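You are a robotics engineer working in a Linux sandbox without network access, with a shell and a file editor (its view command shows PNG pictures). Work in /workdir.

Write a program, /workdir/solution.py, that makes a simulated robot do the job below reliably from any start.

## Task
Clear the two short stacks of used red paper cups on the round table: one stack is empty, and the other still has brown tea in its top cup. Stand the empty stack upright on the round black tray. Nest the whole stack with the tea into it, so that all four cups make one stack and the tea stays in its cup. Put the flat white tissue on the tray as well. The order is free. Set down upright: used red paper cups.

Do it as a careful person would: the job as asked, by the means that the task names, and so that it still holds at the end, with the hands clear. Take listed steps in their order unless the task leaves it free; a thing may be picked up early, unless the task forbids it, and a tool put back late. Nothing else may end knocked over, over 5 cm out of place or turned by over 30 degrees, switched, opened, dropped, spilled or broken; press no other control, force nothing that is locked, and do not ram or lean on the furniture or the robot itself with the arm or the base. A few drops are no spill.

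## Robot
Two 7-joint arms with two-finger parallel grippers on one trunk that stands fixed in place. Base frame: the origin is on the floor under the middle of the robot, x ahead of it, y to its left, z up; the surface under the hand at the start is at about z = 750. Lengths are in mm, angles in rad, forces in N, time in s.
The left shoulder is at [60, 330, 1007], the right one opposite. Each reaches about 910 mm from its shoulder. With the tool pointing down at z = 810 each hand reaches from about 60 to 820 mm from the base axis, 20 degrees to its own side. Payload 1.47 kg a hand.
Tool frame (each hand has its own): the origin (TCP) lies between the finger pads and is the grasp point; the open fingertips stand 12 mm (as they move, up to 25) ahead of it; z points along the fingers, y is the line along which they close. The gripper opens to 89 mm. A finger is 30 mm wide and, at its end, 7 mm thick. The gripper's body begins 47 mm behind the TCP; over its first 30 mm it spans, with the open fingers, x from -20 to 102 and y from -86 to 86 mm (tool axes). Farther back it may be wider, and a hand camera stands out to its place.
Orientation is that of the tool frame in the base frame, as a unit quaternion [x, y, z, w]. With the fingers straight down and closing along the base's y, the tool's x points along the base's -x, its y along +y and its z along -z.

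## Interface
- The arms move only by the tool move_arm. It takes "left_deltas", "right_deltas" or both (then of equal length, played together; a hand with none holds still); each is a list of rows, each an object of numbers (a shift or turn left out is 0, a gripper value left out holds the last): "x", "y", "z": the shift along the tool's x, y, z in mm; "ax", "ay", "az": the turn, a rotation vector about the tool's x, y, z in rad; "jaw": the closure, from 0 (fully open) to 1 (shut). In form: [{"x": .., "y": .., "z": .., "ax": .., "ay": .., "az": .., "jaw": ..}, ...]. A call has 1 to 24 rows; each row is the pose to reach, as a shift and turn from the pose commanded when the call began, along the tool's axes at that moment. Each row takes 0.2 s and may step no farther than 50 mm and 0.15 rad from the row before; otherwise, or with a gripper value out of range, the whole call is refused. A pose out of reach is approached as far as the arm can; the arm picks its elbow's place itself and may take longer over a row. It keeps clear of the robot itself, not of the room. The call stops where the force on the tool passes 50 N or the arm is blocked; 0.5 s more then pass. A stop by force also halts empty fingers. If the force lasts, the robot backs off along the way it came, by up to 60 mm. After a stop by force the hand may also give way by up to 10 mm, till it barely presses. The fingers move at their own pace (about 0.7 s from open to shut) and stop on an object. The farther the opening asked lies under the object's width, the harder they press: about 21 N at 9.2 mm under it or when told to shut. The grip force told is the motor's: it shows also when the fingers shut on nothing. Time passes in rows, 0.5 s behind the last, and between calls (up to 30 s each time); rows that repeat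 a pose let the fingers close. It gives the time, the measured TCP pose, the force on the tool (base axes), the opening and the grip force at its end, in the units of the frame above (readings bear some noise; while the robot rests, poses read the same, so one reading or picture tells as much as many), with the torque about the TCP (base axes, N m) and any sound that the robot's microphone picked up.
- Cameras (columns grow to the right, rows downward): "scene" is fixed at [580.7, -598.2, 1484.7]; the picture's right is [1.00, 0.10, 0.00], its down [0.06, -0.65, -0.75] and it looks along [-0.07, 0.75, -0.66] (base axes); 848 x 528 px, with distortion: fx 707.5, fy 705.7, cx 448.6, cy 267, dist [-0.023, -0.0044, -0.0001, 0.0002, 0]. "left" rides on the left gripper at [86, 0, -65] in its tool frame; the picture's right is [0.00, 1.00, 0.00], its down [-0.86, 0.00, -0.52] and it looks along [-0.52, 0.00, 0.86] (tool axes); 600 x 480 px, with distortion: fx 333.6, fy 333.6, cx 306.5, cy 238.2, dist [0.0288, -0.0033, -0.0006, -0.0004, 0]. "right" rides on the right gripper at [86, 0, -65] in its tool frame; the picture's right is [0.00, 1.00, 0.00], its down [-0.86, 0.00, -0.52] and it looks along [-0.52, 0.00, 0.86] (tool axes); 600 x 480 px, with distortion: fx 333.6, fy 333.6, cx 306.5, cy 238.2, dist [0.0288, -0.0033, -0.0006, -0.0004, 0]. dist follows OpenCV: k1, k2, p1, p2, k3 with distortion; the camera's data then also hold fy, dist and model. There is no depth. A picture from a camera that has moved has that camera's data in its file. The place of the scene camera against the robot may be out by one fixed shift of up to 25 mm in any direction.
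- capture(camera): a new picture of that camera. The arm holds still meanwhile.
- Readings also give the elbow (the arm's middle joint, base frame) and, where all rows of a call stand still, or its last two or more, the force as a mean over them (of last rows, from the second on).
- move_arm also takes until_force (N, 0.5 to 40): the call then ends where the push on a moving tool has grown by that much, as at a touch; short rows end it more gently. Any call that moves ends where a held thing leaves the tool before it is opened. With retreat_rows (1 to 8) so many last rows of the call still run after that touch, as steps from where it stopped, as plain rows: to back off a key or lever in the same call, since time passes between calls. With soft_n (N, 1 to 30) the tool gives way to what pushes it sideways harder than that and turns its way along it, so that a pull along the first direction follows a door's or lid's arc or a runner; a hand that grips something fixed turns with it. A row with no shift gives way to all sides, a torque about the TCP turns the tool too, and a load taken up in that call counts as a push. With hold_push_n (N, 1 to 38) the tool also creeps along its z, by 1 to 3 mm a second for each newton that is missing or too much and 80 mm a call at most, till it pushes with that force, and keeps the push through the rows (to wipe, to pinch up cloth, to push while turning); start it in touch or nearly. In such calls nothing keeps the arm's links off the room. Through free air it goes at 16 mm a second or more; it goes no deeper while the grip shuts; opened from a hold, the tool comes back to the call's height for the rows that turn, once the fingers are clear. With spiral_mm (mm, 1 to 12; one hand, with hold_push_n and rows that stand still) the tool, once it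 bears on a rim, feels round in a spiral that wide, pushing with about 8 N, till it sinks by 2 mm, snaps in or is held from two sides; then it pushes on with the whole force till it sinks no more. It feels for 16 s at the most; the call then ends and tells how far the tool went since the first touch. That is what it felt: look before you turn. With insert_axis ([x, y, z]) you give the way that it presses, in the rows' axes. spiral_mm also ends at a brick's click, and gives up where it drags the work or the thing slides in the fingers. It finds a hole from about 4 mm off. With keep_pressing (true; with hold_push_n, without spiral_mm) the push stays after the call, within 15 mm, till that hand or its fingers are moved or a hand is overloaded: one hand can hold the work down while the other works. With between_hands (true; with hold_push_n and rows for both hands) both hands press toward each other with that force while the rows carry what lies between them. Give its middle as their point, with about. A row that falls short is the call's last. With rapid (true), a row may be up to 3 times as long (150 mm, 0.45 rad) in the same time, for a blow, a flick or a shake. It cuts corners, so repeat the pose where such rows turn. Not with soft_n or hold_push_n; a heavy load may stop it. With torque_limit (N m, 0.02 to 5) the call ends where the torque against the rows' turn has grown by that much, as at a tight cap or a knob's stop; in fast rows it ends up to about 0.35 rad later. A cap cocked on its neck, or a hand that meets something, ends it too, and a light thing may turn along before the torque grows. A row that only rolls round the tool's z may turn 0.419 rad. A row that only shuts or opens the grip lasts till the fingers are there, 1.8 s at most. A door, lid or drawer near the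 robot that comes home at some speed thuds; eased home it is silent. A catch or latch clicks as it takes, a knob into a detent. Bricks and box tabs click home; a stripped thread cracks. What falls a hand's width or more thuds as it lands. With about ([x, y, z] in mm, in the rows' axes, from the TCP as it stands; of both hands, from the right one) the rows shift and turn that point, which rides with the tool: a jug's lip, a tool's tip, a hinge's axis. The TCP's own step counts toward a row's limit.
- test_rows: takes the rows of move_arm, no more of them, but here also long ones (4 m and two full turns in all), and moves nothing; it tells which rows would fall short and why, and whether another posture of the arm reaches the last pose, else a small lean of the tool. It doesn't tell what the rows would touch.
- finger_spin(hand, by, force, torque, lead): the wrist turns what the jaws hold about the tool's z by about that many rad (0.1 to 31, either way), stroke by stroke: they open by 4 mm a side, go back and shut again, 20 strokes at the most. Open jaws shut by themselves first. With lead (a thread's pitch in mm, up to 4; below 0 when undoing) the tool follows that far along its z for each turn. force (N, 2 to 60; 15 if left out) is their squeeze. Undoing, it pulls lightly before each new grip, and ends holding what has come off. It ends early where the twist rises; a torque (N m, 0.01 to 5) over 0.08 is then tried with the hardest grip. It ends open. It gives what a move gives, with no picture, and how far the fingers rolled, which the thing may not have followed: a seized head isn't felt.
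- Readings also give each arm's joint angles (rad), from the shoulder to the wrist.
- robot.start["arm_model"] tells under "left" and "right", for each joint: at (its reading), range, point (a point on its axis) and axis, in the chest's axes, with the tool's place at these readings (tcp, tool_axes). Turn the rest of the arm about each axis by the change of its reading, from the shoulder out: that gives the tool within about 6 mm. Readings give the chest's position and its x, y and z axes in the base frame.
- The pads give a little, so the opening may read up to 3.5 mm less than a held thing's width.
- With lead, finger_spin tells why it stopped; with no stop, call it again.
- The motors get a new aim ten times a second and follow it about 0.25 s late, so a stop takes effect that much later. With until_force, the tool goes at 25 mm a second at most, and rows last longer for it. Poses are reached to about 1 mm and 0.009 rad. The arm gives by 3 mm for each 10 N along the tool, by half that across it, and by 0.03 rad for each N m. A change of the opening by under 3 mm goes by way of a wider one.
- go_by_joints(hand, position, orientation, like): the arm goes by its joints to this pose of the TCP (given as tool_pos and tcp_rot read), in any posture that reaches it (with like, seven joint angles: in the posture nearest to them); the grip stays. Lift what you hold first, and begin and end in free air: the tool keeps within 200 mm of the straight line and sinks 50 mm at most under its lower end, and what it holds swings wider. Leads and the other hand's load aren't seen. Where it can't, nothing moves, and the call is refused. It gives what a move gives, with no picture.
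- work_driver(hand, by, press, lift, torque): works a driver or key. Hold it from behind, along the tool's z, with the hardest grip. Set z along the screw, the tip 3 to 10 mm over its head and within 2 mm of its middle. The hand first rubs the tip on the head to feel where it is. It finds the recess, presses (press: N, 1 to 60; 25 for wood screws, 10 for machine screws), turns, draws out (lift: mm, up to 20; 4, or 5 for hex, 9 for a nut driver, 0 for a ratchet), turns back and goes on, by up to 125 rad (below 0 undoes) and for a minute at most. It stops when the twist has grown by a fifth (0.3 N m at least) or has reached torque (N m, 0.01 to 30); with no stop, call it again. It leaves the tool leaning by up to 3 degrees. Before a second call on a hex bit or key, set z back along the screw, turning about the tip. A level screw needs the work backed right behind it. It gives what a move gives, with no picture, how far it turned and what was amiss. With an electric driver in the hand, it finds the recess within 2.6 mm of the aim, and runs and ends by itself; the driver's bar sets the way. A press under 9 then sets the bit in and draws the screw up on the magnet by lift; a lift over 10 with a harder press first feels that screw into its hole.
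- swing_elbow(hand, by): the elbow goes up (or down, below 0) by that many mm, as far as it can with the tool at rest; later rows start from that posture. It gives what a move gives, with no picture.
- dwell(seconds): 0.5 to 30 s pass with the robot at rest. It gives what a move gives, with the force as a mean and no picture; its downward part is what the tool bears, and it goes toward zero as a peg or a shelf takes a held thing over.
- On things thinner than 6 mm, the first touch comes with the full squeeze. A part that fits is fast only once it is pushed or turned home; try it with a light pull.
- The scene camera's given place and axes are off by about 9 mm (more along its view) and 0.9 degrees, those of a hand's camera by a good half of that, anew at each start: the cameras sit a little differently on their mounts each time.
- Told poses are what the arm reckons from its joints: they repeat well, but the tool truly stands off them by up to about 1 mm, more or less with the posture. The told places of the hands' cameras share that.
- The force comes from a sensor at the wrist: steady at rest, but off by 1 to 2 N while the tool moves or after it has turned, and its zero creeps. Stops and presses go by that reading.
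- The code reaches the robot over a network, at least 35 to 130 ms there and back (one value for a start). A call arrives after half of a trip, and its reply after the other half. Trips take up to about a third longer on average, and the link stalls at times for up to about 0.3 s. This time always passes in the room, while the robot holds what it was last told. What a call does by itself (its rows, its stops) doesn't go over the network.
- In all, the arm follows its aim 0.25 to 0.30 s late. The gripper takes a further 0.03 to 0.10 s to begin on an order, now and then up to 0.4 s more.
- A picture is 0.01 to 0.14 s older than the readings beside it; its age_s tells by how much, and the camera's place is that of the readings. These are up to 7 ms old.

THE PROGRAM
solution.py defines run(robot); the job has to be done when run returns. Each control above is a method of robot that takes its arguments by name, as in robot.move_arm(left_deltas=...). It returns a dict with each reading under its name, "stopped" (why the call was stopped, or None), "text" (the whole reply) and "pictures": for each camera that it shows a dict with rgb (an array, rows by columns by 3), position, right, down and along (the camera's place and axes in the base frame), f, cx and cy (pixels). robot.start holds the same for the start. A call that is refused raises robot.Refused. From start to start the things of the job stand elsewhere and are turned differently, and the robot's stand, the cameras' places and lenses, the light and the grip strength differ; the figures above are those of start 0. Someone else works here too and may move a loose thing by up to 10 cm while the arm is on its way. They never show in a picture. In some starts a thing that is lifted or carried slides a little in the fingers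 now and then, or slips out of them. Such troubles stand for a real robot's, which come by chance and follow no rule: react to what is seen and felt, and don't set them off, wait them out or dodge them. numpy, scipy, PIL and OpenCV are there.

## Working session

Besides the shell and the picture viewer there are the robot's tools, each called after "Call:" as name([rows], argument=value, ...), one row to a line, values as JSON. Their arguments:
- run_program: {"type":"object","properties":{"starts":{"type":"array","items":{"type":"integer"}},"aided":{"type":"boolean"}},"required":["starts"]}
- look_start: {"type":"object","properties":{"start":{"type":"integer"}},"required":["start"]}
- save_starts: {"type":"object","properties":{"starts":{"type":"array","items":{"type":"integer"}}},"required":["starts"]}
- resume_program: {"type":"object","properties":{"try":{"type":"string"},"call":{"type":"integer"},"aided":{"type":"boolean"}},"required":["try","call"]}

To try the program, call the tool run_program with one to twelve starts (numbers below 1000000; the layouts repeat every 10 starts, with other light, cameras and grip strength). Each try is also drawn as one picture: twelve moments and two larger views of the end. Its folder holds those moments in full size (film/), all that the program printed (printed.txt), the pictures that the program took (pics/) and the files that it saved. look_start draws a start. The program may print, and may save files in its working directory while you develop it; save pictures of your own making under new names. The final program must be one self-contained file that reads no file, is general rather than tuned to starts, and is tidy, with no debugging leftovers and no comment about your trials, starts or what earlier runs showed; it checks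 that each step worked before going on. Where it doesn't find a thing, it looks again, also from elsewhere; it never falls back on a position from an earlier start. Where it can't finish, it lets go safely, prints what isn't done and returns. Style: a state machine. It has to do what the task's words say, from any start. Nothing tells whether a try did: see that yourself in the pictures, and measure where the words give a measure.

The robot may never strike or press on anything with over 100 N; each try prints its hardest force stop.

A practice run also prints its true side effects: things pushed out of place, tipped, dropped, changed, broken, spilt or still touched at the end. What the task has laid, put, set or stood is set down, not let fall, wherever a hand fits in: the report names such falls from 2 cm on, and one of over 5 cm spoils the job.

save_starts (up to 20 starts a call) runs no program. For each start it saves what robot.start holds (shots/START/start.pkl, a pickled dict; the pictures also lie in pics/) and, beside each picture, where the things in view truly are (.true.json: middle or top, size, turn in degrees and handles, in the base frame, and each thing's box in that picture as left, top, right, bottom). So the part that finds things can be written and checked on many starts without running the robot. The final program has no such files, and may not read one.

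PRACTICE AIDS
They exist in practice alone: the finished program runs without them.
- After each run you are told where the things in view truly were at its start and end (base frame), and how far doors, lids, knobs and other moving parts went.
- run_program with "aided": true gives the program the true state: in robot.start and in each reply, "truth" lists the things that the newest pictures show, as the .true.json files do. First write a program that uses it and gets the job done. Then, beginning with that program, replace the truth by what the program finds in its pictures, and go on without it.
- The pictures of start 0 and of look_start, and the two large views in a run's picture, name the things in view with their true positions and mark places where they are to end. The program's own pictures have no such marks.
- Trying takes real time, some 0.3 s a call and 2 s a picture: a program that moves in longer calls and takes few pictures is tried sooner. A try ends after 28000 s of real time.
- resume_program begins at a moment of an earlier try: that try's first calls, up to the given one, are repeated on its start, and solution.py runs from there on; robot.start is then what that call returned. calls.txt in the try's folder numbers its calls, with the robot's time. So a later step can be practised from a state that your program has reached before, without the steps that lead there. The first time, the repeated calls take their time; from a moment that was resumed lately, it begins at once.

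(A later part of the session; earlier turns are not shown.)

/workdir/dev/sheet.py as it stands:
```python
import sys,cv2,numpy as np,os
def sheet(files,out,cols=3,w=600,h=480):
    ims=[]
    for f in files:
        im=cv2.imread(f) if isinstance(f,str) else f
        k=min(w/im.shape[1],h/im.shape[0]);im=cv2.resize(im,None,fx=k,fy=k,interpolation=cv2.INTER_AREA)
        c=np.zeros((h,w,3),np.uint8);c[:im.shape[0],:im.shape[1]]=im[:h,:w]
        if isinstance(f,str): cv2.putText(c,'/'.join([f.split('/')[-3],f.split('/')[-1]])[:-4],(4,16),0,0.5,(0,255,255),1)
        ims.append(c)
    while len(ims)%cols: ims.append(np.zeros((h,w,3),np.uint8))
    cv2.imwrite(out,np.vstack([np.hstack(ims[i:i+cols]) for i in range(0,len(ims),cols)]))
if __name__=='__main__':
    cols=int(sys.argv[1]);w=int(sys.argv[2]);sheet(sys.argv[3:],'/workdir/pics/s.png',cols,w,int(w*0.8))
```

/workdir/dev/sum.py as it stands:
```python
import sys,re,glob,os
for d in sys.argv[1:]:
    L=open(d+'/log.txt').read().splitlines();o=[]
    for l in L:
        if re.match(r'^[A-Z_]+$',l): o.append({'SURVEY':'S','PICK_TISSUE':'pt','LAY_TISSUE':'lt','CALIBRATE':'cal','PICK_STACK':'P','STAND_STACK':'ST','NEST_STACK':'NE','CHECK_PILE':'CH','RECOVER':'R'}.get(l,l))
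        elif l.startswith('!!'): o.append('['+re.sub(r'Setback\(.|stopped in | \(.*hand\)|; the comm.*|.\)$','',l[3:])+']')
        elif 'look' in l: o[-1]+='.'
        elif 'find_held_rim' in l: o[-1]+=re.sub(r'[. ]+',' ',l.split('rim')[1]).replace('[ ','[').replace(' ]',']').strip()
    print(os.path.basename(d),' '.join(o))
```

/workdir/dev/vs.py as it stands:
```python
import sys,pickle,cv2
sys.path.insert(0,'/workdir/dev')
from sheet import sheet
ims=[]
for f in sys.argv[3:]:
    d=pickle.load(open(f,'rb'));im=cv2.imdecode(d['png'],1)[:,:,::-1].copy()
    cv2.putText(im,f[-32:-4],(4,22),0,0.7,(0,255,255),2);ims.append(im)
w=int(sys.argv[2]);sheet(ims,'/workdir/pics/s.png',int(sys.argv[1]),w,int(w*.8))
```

Call:
run_program(starts=[20,21,22,23,24,25,26,27,28,29,33,39], aided=true)

```text
start 20: the program ran to its end; ended at 208 s after 127 calls; force stops 0; side effects: none; picture: runs/011_start20/film.png
truly, at the start (base frame, mm): used paper cup middle [420.0, -46.0, 804.0], turned 15.0 degrees; round tray middle [753.0, 113.0, 762.0], turned -6.0 degrees; used paper cup middle [413.0, 52.0, 804.0], turned 120.0 degrees; cup a top [420.0, -46.0, 764.0], turned -90.0 degrees; used tissue middle [365.0, 246.0, 750.0], its own corners [[270.0, 341.0, 750.0], [270.0, 151.0, 750.0], [460.0, 151.0, 750.0], [460.0, 341.0, 750.0]], 100% lying open; lipstick-stained paper cup middle [420.0, -46.0, 811.0], turned -90.0 degrees; paper cup of cold tea middle [413.0, 52.0, 811.0], turned -90.0 degrees
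truly, at the end (base frame, mm): used paper cup middle [699.0, 50.0, 808.0], turned -34.0 degrees; round tray middle [753.0, 113.0, 762.0], turned -6.0 degrees; used paper cup middle [698.0, 49.0, 822.0], turned 104.0 degrees; cup a top [698.0, 49.0, 768.0], turned -139.0 degrees; used tissue middle [760.0, 166.0, 769.0], its own corners [[714.0, 145.0, 757.0], [801.0, 104.0, 764.0], [786.0, 245.0, 754.0], [822.0, 185.0, 759.0]], 33% lying open
PICK_STACK: the stack is not in the fingers
NEST_STACK: stopped in row 1 (right hand): the held thing left the tool; the commanded pose is now the measured one
NEST_STACK: stopped in row 4 (right hand): the held thing left the tool; the commanded pose is now the measured one
Done.

start 21: the program ran to its end; ended at 139 s after 81 calls; force stops 0; side effects: none; picture: runs/011_start21/film.png
truly, at the start (base frame, mm): used paper cup middle [470.0, -46.0, 804.0], turned 15.0 degrees; round tray middle [776.0, -9.0, 762.0], turned 14.0 degrees; used paper cup middle [463.0, 52.0, 804.0], turned 120.0 degrees; cup a top [470.0, -46.0, 764.0], turned -90.0 degrees; used tissue middle [415.0, 246.0, 750.0], its own corners [[320.0, 341.0, 750.0], [320.0, 151.0, 750.0], [510.0, 151.0, 750.0], [510.0, 341.0, 750.0]], 100% lying open; paper cup of cold tea middle [463.0, 52.0, 811.0], turned -90.0 degrees; lipstick-stained paper cup middle [470.0, -46.0, 811.0], turned -90.0 degrees
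truly, at the end (base frame, mm): used paper cup middle [707.0, 28.0, 808.0], turned -41.0 degrees; round tray middle [776.0, -9.0, 762.0], turned 14.0 degrees; used paper cup middle [707.0, 28.0, 822.0], turned 107.0 degrees; cup a top [707.0, 28.0, 768.0], turned -146.0 degrees; used tissue middle [807.0, -24.0, 770.0], its own corners [[764.0, 2.0, 767.0], [769.0, -99.0, 754.0], [901.0, -5.0, 754.0], [853.0, -80.0, 754.0]], 38% lying open
Done.

start 22: the program ran to its end; ended at 156 s after 96 calls; force stops 0; side effects: none; picture: runs/011_start22/film.png
truly, at the start (base frame, mm): used paper cup middle [420.0, -46.0, 804.0], turned 15.0 degrees; round tray middle [735.0, 112.0, 762.0], turned -167.0 degrees; used paper cup middle [413.0, 52.0, 804.0], turned 120.0 degrees; cup a top [420.0, -46.0, 764.0], turned -90.0 degrees; used tissue middle [365.0, 246.0, 750.0], its own corners [[270.0, 341.0, 750.0], [270.0, 151.0, 750.0], [460.0, 151.0, 750.0], [460.0, 341.0, 750.0]], 100% lying open; lipstick-stained paper cup middle [420.0, -46.0, 811.0], turned -90.0 degrees; paper cup of cold tea middle [413.0, 52.0, 811.0], turned -90.0 degrees
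truly, at the end (base frame, mm): used paper cup middle [672.0, 71.0, 808.0], turned -41.0 degrees; round tray middle [735.0, 112.0, 762.0], turned -167.0 degrees; used paper cup middle [672.0, 71.0, 822.0], turned 106.0 degrees; cup a top [672.0, 71.0, 768.0], turned -147.0 degrees; used tissue middle [767.0, 141.0, 767.0], its own corners [[685.0, 178.0, 754.0], [747.0, 63.0, 759.0], [842.0, 179.0, 754.0], [847.0, 115.0, 758.0]], 39% lying open
PICK_STACK: the stack is not in the fingers
Done.

start 23: the program ran to its end; ended at 148 s after 81 calls; force stops 0; side effects: none; picture: runs/011_start23/film.png
truly, at the start (base frame, mm): used paper cup middle [420.0, -46.0, 804.0], turned 15.0 degrees; round tray middle [712.0, -4.0, 762.0], turned -113.0 degrees; used paper cup middle [413.0, 52.0, 804.0], turned 120.0 degrees; cup a top [420.0, -46.0, 764.0], turned -90.0 degrees; used tissue middle [365.0, 246.0, 750.0], its own corners [[270.0, 341.0, 750.0], [270.0, 151.0, 750.0], [460.0, 151.0, 750.0], [460.0, 341.0, 750.0]], 100% lying open; paper cup of cold tea middle [413.0, 52.0, 811.0], turned -90.0 degrees; lipstick-stained paper cup middle [420.0, -46.0, 811.0], turned -90.0 degrees
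truly, at the end (base frame, mm): used paper cup middle [639.0, -44.0, 808.0], turned -47.0 degrees; round tray middle [712.0, -4.0, 762.0], turned -113.0 degrees; used paper cup middle [640.0, -44.0, 822.0], turned 99.0 degrees; cup a top [640.0, -44.0, 768.0], turned -152.0 degrees; used tissue middle [757.0, 10.0, 772.0], its own corners [[705.0, 70.0, 755.0], [717.0, -68.0, 755.0], [813.0, 29.0, 756.0], [812.0, -32.0, 754.0]], 41% lying open
Done.

start 24: the program ran to its end; ended at 137 s after 81 calls; force stops 0; side effects: none; picture: runs/011_start24/film.png
truly, at the start (base frame, mm): used paper cup middle [420.0, -46.0, 804.0], turned 15.0 degrees; round tray middle [683.0, 32.0, 762.0], turned -175.0 degrees; used paper cup middle [413.0, 52.0, 804.0], turned 120.0 degrees; cup a top [420.0, -46.0, 764.0], turned -90.0 degrees; used tissue middle [365.0, 246.0, 750.0], its own corners [[270.0, 341.0, 750.0], [270.0, 151.0, 750.0], [460.0, 151.0, 750.0], [460.0, 341.0, 750.0]], 100% lying open; lipstick-stained paper cup middle [420.0, -46.0, 811.0], turned -90.0 degrees; paper cup of cold tea middle [413.0, 52.0, 811.0], turned -90.0 degrees
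truly, at the end (base frame, mm): used paper cup middle [623.0, -10.0, 808.0], turned -42.0 degrees; round tray middle [683.0, 32.0, 762.0], turned -175.0 degrees; used paper cup middle [622.0, -10.0, 822.0], turned 106.0 degrees; cup a top [622.0, -10.0, 768.0], turned -147.0 degrees; used tissue middle [731.0, 47.0, 763.0], its own corners [[673.0, 152.0, 758.0], [684.0, -20.0, 763.0], [809.0, -31.0, 754.0], [812.0, 91.0, 754.0]], 55% lying open
Done.

start 25: the program ran to its end; ended at 147 s after 81 calls; force stops 0; side effects: none; picture: runs/011_start25/film.png
truly, at the start (base frame, mm): used paper cup middle [470.0, -46.0, 804.0], turned 15.0 degrees; round tray middle [777.0, -38.0, 762.0], turned -4.0 degrees; used paper cup middle [463.0, 52.0, 804.0], turned 120.0 degrees; cup a top [470.0, -46.0, 764.0], turned -90.0 degrees; used tissue middle [415.0, 246.0, 750.0], its own corners [[320.0, 341.0, 750.0], [320.0, 151.0, 750.0], [510.0, 151.0, 750.0], [510.0, 341.0, 750.0]], 100% lying open; lipstick-stained paper cup middle [470.0, -46.0, 811.0], turned -90.0 degrees; paper cup of cold tea middle [463.0, 52.0, 811.0], turned -90.0 degrees
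truly, at the end (base frame, mm): used paper cup middle [706.0, -68.0, 808.0], turned -48.0 degrees; round tray middle [777.0, -38.0, 762.0], turned -4.0 degrees; used paper cup middle [706.0, -68.0, 822.0], turned 100.0 degrees; cup a top [706.0, -68.0, 768.0], turned -153.0 degrees; used tissue middle [823.0, -32.0, 769.0], its own corners [[796.0, 4.0, 775.0], [839.0, -97.0, 776.0], [811.0, -85.0, 759.0], [892.0, 23.0, 756.0]], 31% lying open
Done.

start 26: the program ran to its end; ended at 148 s after 82 calls; force stops 0; side effects: none; picture: runs/011_start26/film.png
truly, at the start (base frame, mm): used paper cup middle [420.0, -46.0, 804.0], turned 15.0 degrees; round tray middle [718.0, 67.0, 762.0], turned -102.0 degrees; used paper cup middle [413.0, 52.0, 804.0], turned 120.0 degrees; cup a top [420.0, -46.0, 764.0], turned -90.0 degrees; used tissue middle [365.0, 246.0, 750.0], its own corners [[270.0, 341.0, 750.0], [270.0, 151.0, 750.0], [460.0, 151.0, 750.0], [460.0, 341.0, 750.0]], 100% lying open; lipstick-stained paper cup middle [420.0, -46.0, 811.0], turned -90.0 degrees; paper cup of cold tea middle [413.0, 52.0, 811.0], turned -90.0 degrees
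truly, at the end (base frame, mm): used paper cup middle [643.0, 108.0, 808.0], turned -36.0 degrees; round tray middle [718.0, 67.0, 762.0], turned -102.0 degrees; used paper cup middle [642.0, 108.0, 822.0], turned 109.0 degrees; cup a top [643.0, 108.0, 768.0], turned -141.0 degrees; used tissue middle [732.0, 68.0, 768.0], its own corners [[696.0, 34.0, 765.0], [709.0, -11.0, 757.0], [787.0, 141.0, 754.0], [798.0, 72.0, 767.0]], 37% lying open
Done.

start 27: the program ran to its end; ended at 141 s after 81 calls; force stops 0; side effects: none; picture: runs/011_start27/film.png
truly, at the start (base frame, mm): used paper cup middle [420.0, -46.0, 804.0], turned 15.0 degrees; round tray middle [714.0, 111.0, 762.0], turned -70.0 degrees; used paper cup middle [413.0, 52.0, 804.0], turned 120.0 degrees; cup a top [420.0, -46.0, 764.0], turned -90.0 degrees; used tissue middle [365.0, 246.0, 750.0], its own corners [[270.0, 341.0, 750.0], [270.0, 151.0, 750.0], [460.0, 151.0, 750.0], [460.0, 341.0, 750.0]], 100% lying open; lipstick-stained paper cup middle [420.0, -46.0, 811.0], turned -90.0 degrees; paper cup of cold tea middle [413.0, 52.0, 811.0], turned -90.0 degrees
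truly, at the end (base frame, mm): used paper cup middle [648.0, 62.0, 808.0], turned -30.0 degrees; round tray middle [714.0, 111.0, 762.0], turned -70.0 degrees; used paper cup middle [648.0, 62.0, 822.0], turned 105.0 degrees; cup a top [648.0, 62.0, 768.0], turned -135.0 degrees; used tissue middle [746.0, 113.0, 770.0], its own corners [[679.0, 170.0, 758.0], [724.0, 92.0, 765.0], [795.0, 25.0, 767.0], [824.0, 139.0, 754.0]], 32% lying open
Done.

start 28: the program ran to its end; ended at 144 s after 81 calls; force stops 0; side effects: none; picture: runs/011_start28/film.png
truly, at the start (base frame, mm): used paper cup middle [470.0, 4.0, 804.0], turned 15.0 degrees; round tray middle [762.0, -100.0, 762.0], turned -165.0 degrees; used paper cup middle [463.0, 102.0, 804.0], turned 120.0 degrees; cup a top [470.0, 4.0, 764.0], turned -90.0 degrees; used tissue middle [415.0, 296.0, 750.0], its own corners [[320.0, 391.0, 750.0], [320.0, 201.0, 750.0], [510.0, 201.0, 750.0], [510.0, 391.0, 750.0]], 100% lying open; paper cup of cold tea middle [463.0, 102.0, 811.0], turned -90.0 degrees; lipstick-stained paper cup middle [470.0, 4.0, 811.0], turned -90.0 degrees
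truly, at the end (base frame, mm): used paper cup middle [681.0, -147.0, 808.0], turned -49.0 degrees; round tray middle [762.0, -100.0, 762.0], turned -165.0 degrees; used paper cup middle [681.0, -146.0, 822.0], turned 88.0 degrees; cup a top [681.0, -146.0, 768.0], turned -154.0 degrees; used tissue middle [804.0, -74.0, 768.0], its own corners [[774.0, -15.0, 761.0], [718.0, -120.0, 760.0], [869.0, -99.0, 754.0], [845.0, -144.0, 755.0]], 46% lying open
Done.

start 29: the program ran to its end; ended at 148 s after 81 calls; force stops 0; side effects: none; picture: runs/011_start29/film.png
truly, at the start (base frame, mm): used paper cup middle [420.0, -46.0, 804.0], turned 15.0 degrees; round tray middle [742.0, 54.0, 762.0], turned 175.0 degrees; used paper cup middle [413.0, 52.0, 804.0], turned 120.0 degrees; cup a top [420.0, -46.0, 764.0], turned -90.0 degrees; used tissue middle [365.0, 246.0, 750.0], its own corners [[270.0, 341.0, 750.0], [270.0, 151.0, 750.0], [460.0, 151.0, 750.0], [460.0, 341.0, 750.0]], 100% lying open; paper cup of cold tea middle [413.0, 52.0, 811.0], turned -90.0 degrees; lipstick-stained paper cup middle [420.0, -46.0, 811.0], turned -90.0 degrees
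truly, at the end (base frame, mm): used paper cup middle [684.0, 13.0, 808.0], turned -45.0 degrees; round tray middle [742.0, 54.0, 762.0], turned 175.0 degrees; used paper cup middle [683.0, 13.0, 822.0], turned 102.0 degrees; cup a top [683.0, 13.0, 768.0], turned -150.0 degrees; used tissue middle [782.0, 80.0, 768.0], its own corners [[695.0, 72.0, 754.0], [743.0, 6.0, 755.0], [866.0, 102.0, 754.0], [822.0, 85.0, 759.0]], 37% lying open
Done.

start 33: the program ran to its end; ended at 137 s after 81 calls; force stops 0; side effects: none; picture: runs/011_start33/film.png
truly, at the start (base frame, mm): used paper cup middle [420.0, -46.0, 804.0], turned 15.0 degrees; round tray middle [712.0, -4.0, 762.0], turned -113.0 degrees; used paper cup middle [413.0, 52.0, 804.0], turned 120.0 degrees; cup a top [420.0, -46.0, 764.0], turned -90.0 degrees; used tissue middle [365.0, 246.0, 750.0], its own corners [[270.0, 341.0, 750.0], [270.0, 151.0, 750.0], [460.0, 151.0, 750.0], [460.0, 341.0, 750.0]], 100% lying open; paper cup of cold tea middle [413.0, 52.0, 811.0], turned -90.0 degrees; lipstick-stained paper cup middle [420.0, -46.0, 811.0], turned -90.0 degrees
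truly, at the end (base frame, mm): used paper cup middle [649.0, -43.0, 808.0], turned -48.0 degrees; round tray middle [712.0, -4.0, 762.0], turned -113.0 degrees; used paper cup middle [648.0, -43.0, 822.0], turned 99.0 degrees; cup a top [648.0, -43.0, 768.0], turned -153.0 degrees; used tissue middle [755.0, 16.0, 767.0], its own corners [[678.0, 53.0, 766.0], [763.0, -3.0, 755.0], [835.0, 13.0, 756.0], [801.0, 60.0, 754.0]], 32% lying open
Done.

start 39: the program ran to its end; ended at 149 s after 80 calls; force stops 0; side effects: none; picture: runs/011_start39/film.png
truly, at the start (base frame, mm): used paper cup middle [420.0, -46.0, 804.0], turned 15.0 degrees; round tray middle [742.0, 54.0, 762.0], turned 175.0 degrees; used paper cup middle [413.0, 52.0, 804.0], turned 120.0 degrees; used tissue middle [365.0, 246.0, 750.0], its own corners [[270.0, 341.0, 750.0], [270.0, 151.0, 750.0], [460.0, 151.0, 750.0], [460.0, 341.0, 750.0]], 100% lying open; lipstick-stained paper cup middle [420.0, -46.0, 811.0], turned -90.0 degrees; paper cup of cold tea middle [413.0, 52.0, 811.0], turned -90.0 degrees
truly, at the end (base frame, mm): used paper cup middle [668.0, -7.0, 808.0], turned -45.0 degrees; round tray middle [742.0, 54.0, 762.0], turned 175.0 degrees; used paper cup middle [668.0, -7.0, 822.0], turned 101.0 degrees; cup a top [668.0, -7.0, 768.0], turned -150.0 degrees; used tissue middle [780.0, 49.0, 767.0], its own corners [[735.0, 113.0, 770.0], [764.0, 22.0, 773.0], [819.0, -39.0, 755.0], [844.0, 115.0, 755.0]], 43% lying open
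Done.
```

```bash
cd /workdir; python dev/sum.py runs/011*
```

```text
011_start20 S.. pt.. lt. S.. cal.... P...[0 0 10] ST.[1 0 10] S.. P... [the stack is not in the fingers] R S.. P...[1 1 9] NE [row 1: the held thing left the tool] R S.. P...[1 0 11] NE [row 4: the held thing left the tool] R S.. P...[1 1 10] NE.[2 1 10] S.. CH.
011_start21 S.. pt.. lt. S.. cal.... P...[1 1 11] ST.[1 0 11] S.. P...[1 0 10] NE.[1 1 11] S.. CH.
011_start22 S.. pt.. lt. S.. cal.... P... [the stack is not in the fingers] R S.. P...[0 -1 13] ST.[1 0 13] S.. P...[1 0 12] NE.[1 0 12] S.. CH.
011_start23 S.. pt.. lt. S.. cal.... P...[1 1 11] ST.[2 0 11] S.. P...[1 0 10] NE.[2 0 11] S.. CH.
011_start24 S.. pt.. lt. S.. cal.... P...[1 1 11] ST.[2 0 11] S.. P...[1 1 11] NE.[2 0 10] S.. CH.
011_start25 S.. pt.. lt. S.. cal.... P...[0 1 11] ST.[1 1 10] S.. P...[1 0 10] NE.[2 1 11] S.. CH.
011_start26 S.. pt.. lt. S.. cal.... P...[1 1 11] ST.[2 1 11] S.. P...[2 1 10] NE.[1 0 10] S.. CH.
011_start27 S.. pt.. lt. S.. cal.... P...[1 1 12] ST.[2 0 11] S.. P...[2 1 11] NE.[2 1 11] S.. CH.
011_start28 S.. pt.. lt. S.. cal.... P...[1 1 11] ST.[1 -1 11] S.. P...[2 1 11] NE.[2 -1 11] S.. CH.
011_start29 S.. pt.. lt. S.. cal.... P...[1 1 10] ST.[2 0 11] S.. P...[2 0 10] NE.[2 0 10] S.. CH.
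011_start33 S.. pt.. lt. S.. cal.... P...[0 1 10] ST.[1 0 11] S.. P...[0 0 11] NE.[1 1 11] S.. CH.
011_start39 S.. pt.. lt. S.. cal.... P...[0 1 10] ST.[1 1 11] S.. P...[1 1 11] NE.[1 1 10] S.. CH.
```

```bash
cd /workdir; grep -B3 -A3 -E 'left the tool; the commanded pose is now th |not in the fingers' runs/011_start20/log.txt | sed -E 's/ (tis|tray|emp)\[[^]]*\]//g; s/array//g; s/stopped in row//; s/ low\[69[^]]*\]//' | cut -c1-210; grep -n -i 'thud\|sound' runs/011_start20/calls.txt runs/011_start20/log.txt | head; python dev/vs.py 4 450 $(ls runs/011_start20/v*pick_stack.pkl | sed -n '4,$p') runs/011_start20/v*check*.pkl
```

```text
   r 109.2 [413.4  51.6 854.2] [46.8 24.9] w 75.6 6.9 Fz 3.5    low[414,52,804]/1 tea[414,52,811]/1
   r 111.1 [413.5  51.7 892.1] [46.7 24.8] w 87.1 0.8 Fz 0.3    low[413,54,804]/1 tea[413,53,811]/1
   look 20
!! Setback('the stack is not in the fingers')
RECOVER
   r 113.3 [412.1  51.7 891.4] [46.8 24.8] w 80.8 0.1 Fz 0.0    low[413,54,804] tea[413,54,811]
   r 114.5 [412.2  51.7 891.4] [46.8 24.8] w 88.9 0.1 Fz -0.2    low[413,54,804] tea[413,54,811]
```

View /workdir/pics/s.png

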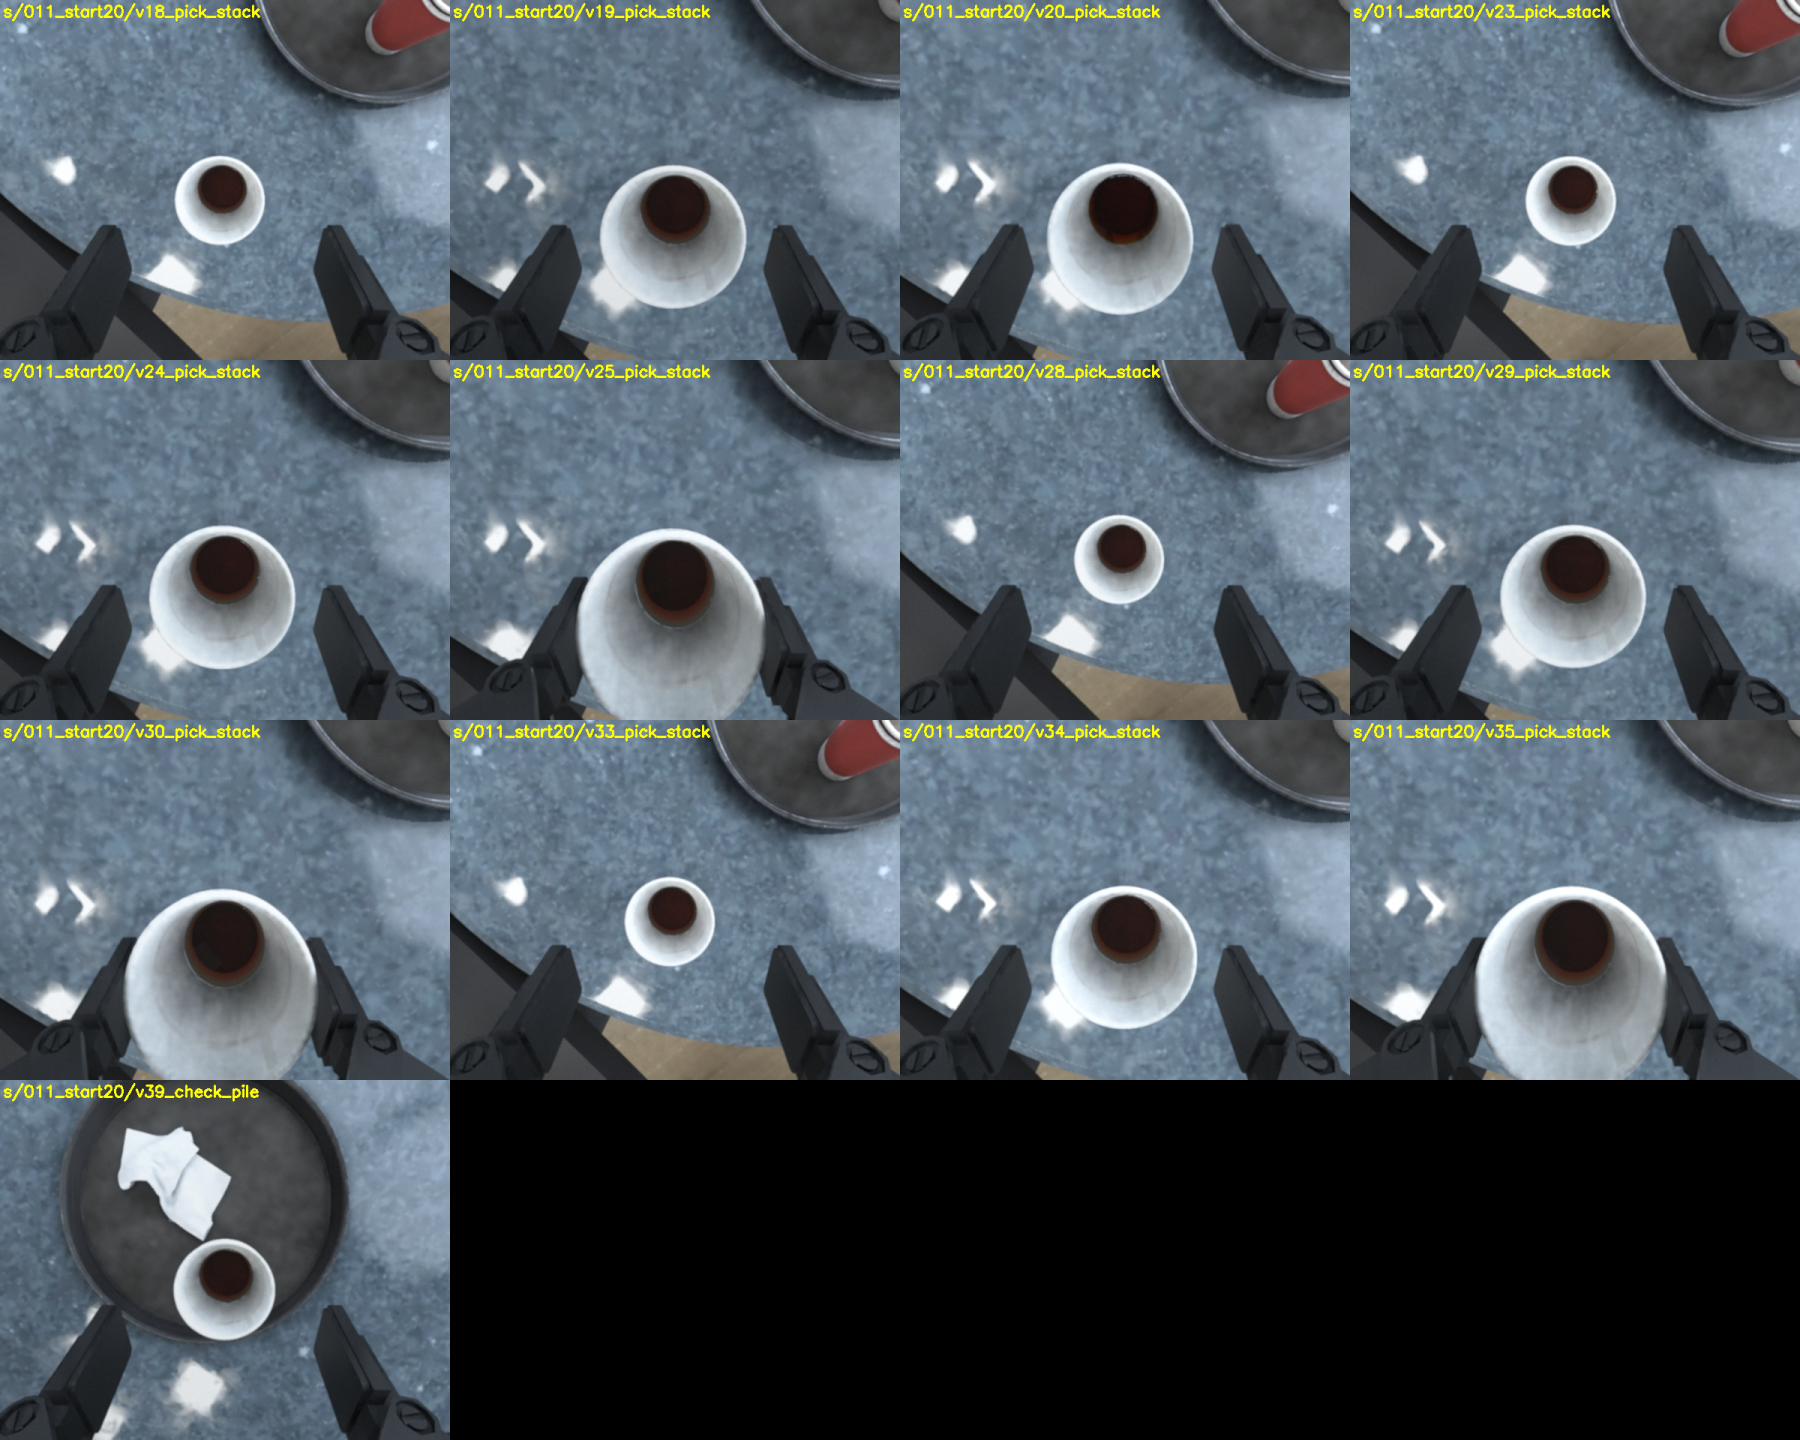

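```bash
cd /workdir; grep -h -B2 -E '^ +[rl] .*left the tool' runs/01[01]_start*/log.txt | sed -E 's/ (tis|tray)\[[^]]*\]//g; s/array//g; s/stopped in row//; s/\(right hand.*is now t.?//' | cut -c1-200; ls -la --time-style=full-iso runs/010_start8/film.png runs/011_start*/film.png | awk '{print $7,$9}' | cut -c1-8,19-; grep -h 'r98' runs/01[01]*/log.txt | sed -E 's/.*\] ([0-9]+) r98 ([0-9]+).*/\1:\2/' | awk -F: '$2<300' | sort -t: -k2 -n | tr '\n' ' '; grep -h fit_mount runs/01[01]*/log.txt | sed 's/array//g' | cut -c16-
```

```text
      find_held_rim [ 0.  2. 12.]
STAND_STACK
   r 88.5 [474.3 -46.7 892.8] [83.9 24.9] w 73.6 0.0 Fz -0.8  2 e   low[470,-45,804] low[463,52,804] emp[470,-45,811] tea[463,52,811]
--
   r 82.5 [419.6 -47.1 851.8] [88.2 25.1] w 89.0 0.2 Fz -0.1    low[420,-46,804] low[413,52,804] emp[420,-46,811] tea[413,52,811]
   r 84.3 [420.1 -47.4 854. ] [88.3 25.2] w 74.9 5.3 Fz 3.6    low[420,-46,804]/1 low[413,52,804] emp[420,-45,811]/1 tea[413,52,811]
   r 86.3 [419.6 -46.5 892.4] [88.6 25.2] w 73.9 0.1 Fz -0.1  4 e   low[418,-44,804] low[413,52,804] emp[418,-45,811] tea[413,52,811]
--
   r 103.0 [415.9 -45.2 852.3] [88.3 25. ] w 89.0 0.2 Fz 0.0    low[418,-44,804] low[413,52,804] emp[418,-45,811] tea[413,52,811]
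   r 104.7 [416.9 -45.2 854.1] [88.4 25. ] w 75.2 5.7 Fz 4.8    low[417,-44,804]/1 low[413,52,804] emp[417,-44,811] tea[413,52,811]
   r 106.8 [416.5 -45.6 892.1] [88.2 25.1] w 73.9 0.0 Fz -0.1  4 e   low[416,-44,804] low[413,52,804] emp[416,-44,811] tea[413,52,811]
--
      find_held_rim [1. 1. 9.]
NEST_STACK
   r 134.8 [413.3  53.3 892.4] [47.1 24.9] w 73.8 0.0 Fz 0.8  1 e   low[699,50,808] low[414,55,804] tea[414,55,811] emp[699,50,815]
--
      find_held_rim [ 1.  0. 11.]
NEST_STACK
   r 156.3 [414.4  54.6 927.2] [46.9 25.4] w 73.5 0.1 Fz 0.5  4 e   low[699,50,808] low[413,55,804] tea[413,55,811] emp[699,50,815]
00:00:00 runs/010_start8/film.png
00:00:00 runs/011_start20/film.png
00:00:00 runs/011_start21/film.png
00:00:00 runs/011_start22/film.png
00:00:00 runs/011_start23/film.png
00:00:00 runs/011_start24/film.png
00:00:00 runs/011_start25/film.png
00:00:00 runs/011_start26/film.png
00:00:00 runs/011_start27/film.png
00:00:00 runs/011_start28/film.png
00:00:00 runs/011_start29/film.png
00:00:00 runs/011_start33/film.png
00:00:00 runs/011_start39/film.png
12704:85 12680:86 10156:87 13052:87 10544:89 10572:89 10576:89 8544:92 8584:92 8492:93 10636:106 10700:106 12840:107 13072:107 10824:108 10828:108 10832:108 13124:108 13268:108 15376:108 15400:108 13120:109 14844:109 14852:109 15576:109 13264:110 11504:111 13972:111 15416:111 17076:111 17292:111 11900:112 11900:112 11956:112 16852:112 17748:112 11884:113 12388:113 12664:113 16840:113 10936:115 10996:115 11096:115 13100:115 13172:115 17036:115 14568:119 14608:119 11108:123 15884:123 11092:124 11108:124 11132:124 11076:125 11512:125 19644:125 19692:127 20432:128 10972:134 10896:135 10916:136  (([-0.5,  4.8, 10.2]), ([-0.1, -0.3, -0. ]), 0.2)
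 (([4.1, 0.7, 0. ]), ([-0.5,  0. , -0. ]), 0.4)
 (([0.4, 1.1, 9.1]), ([-0.4, -0.2, -0. ]), 0.2)
 (([ -2.8,   5.4, -11.4]), ([0.1, 0.1, 0. ]), 0.25)
 (([-0.7,  6.3,  7.6]), ([-0. , -0.1, -0. ]), 0.3)
 (([ 1.9, -5.2, 15.5]), ([-0.1,  0.1,  0. ]), 0.28)
 (([ 3.2,  2.2, -5.4]), ([0. , 0.2, 0. ]), 0.16)
 (([-4.6, -2.4,  3.5]), ([ 0.1, -0.2, -0. ]), 0.18)
 (([-0. ,  3.4,  0.9]), ([-0.3, -0.5, -0.1]), 0.54)
 (([-0.9, -1.8,  6.4]), ([0. , 0.1, 0. ]), 0.19)
 (([ 1. , -2.9, -2.6]), ([0.1, 0.1, 0. ]), 0.06)
 (([-2.5, -1.1, -4.8]), ([ 0. , -0.3, -0. ]), 0.25)
 (([ 1.9, -0.4, -2.5]), ([-0.2,  0.1,  0. ]), 0.12)
 (([3.4, 2.9, 7.7]), ([-0.3,  0.3,  0. ]), 0.14)
 (([ 1.4, -0.3, -4.8]), ([-0.1,  0.1,  0. ]), 0.18)
 (([6.3, 5.9, 4.9]), ([-0.1,  0.2, -0. ]), 0.1)
 (([-1.8,  0.3,  3.4]), ([0. , 0.4, 0.1]), 0.27)
 (([ 1.1, -0.4, -3.7]), ([ 0.2,  0. , -0. ]), 0.12)
```

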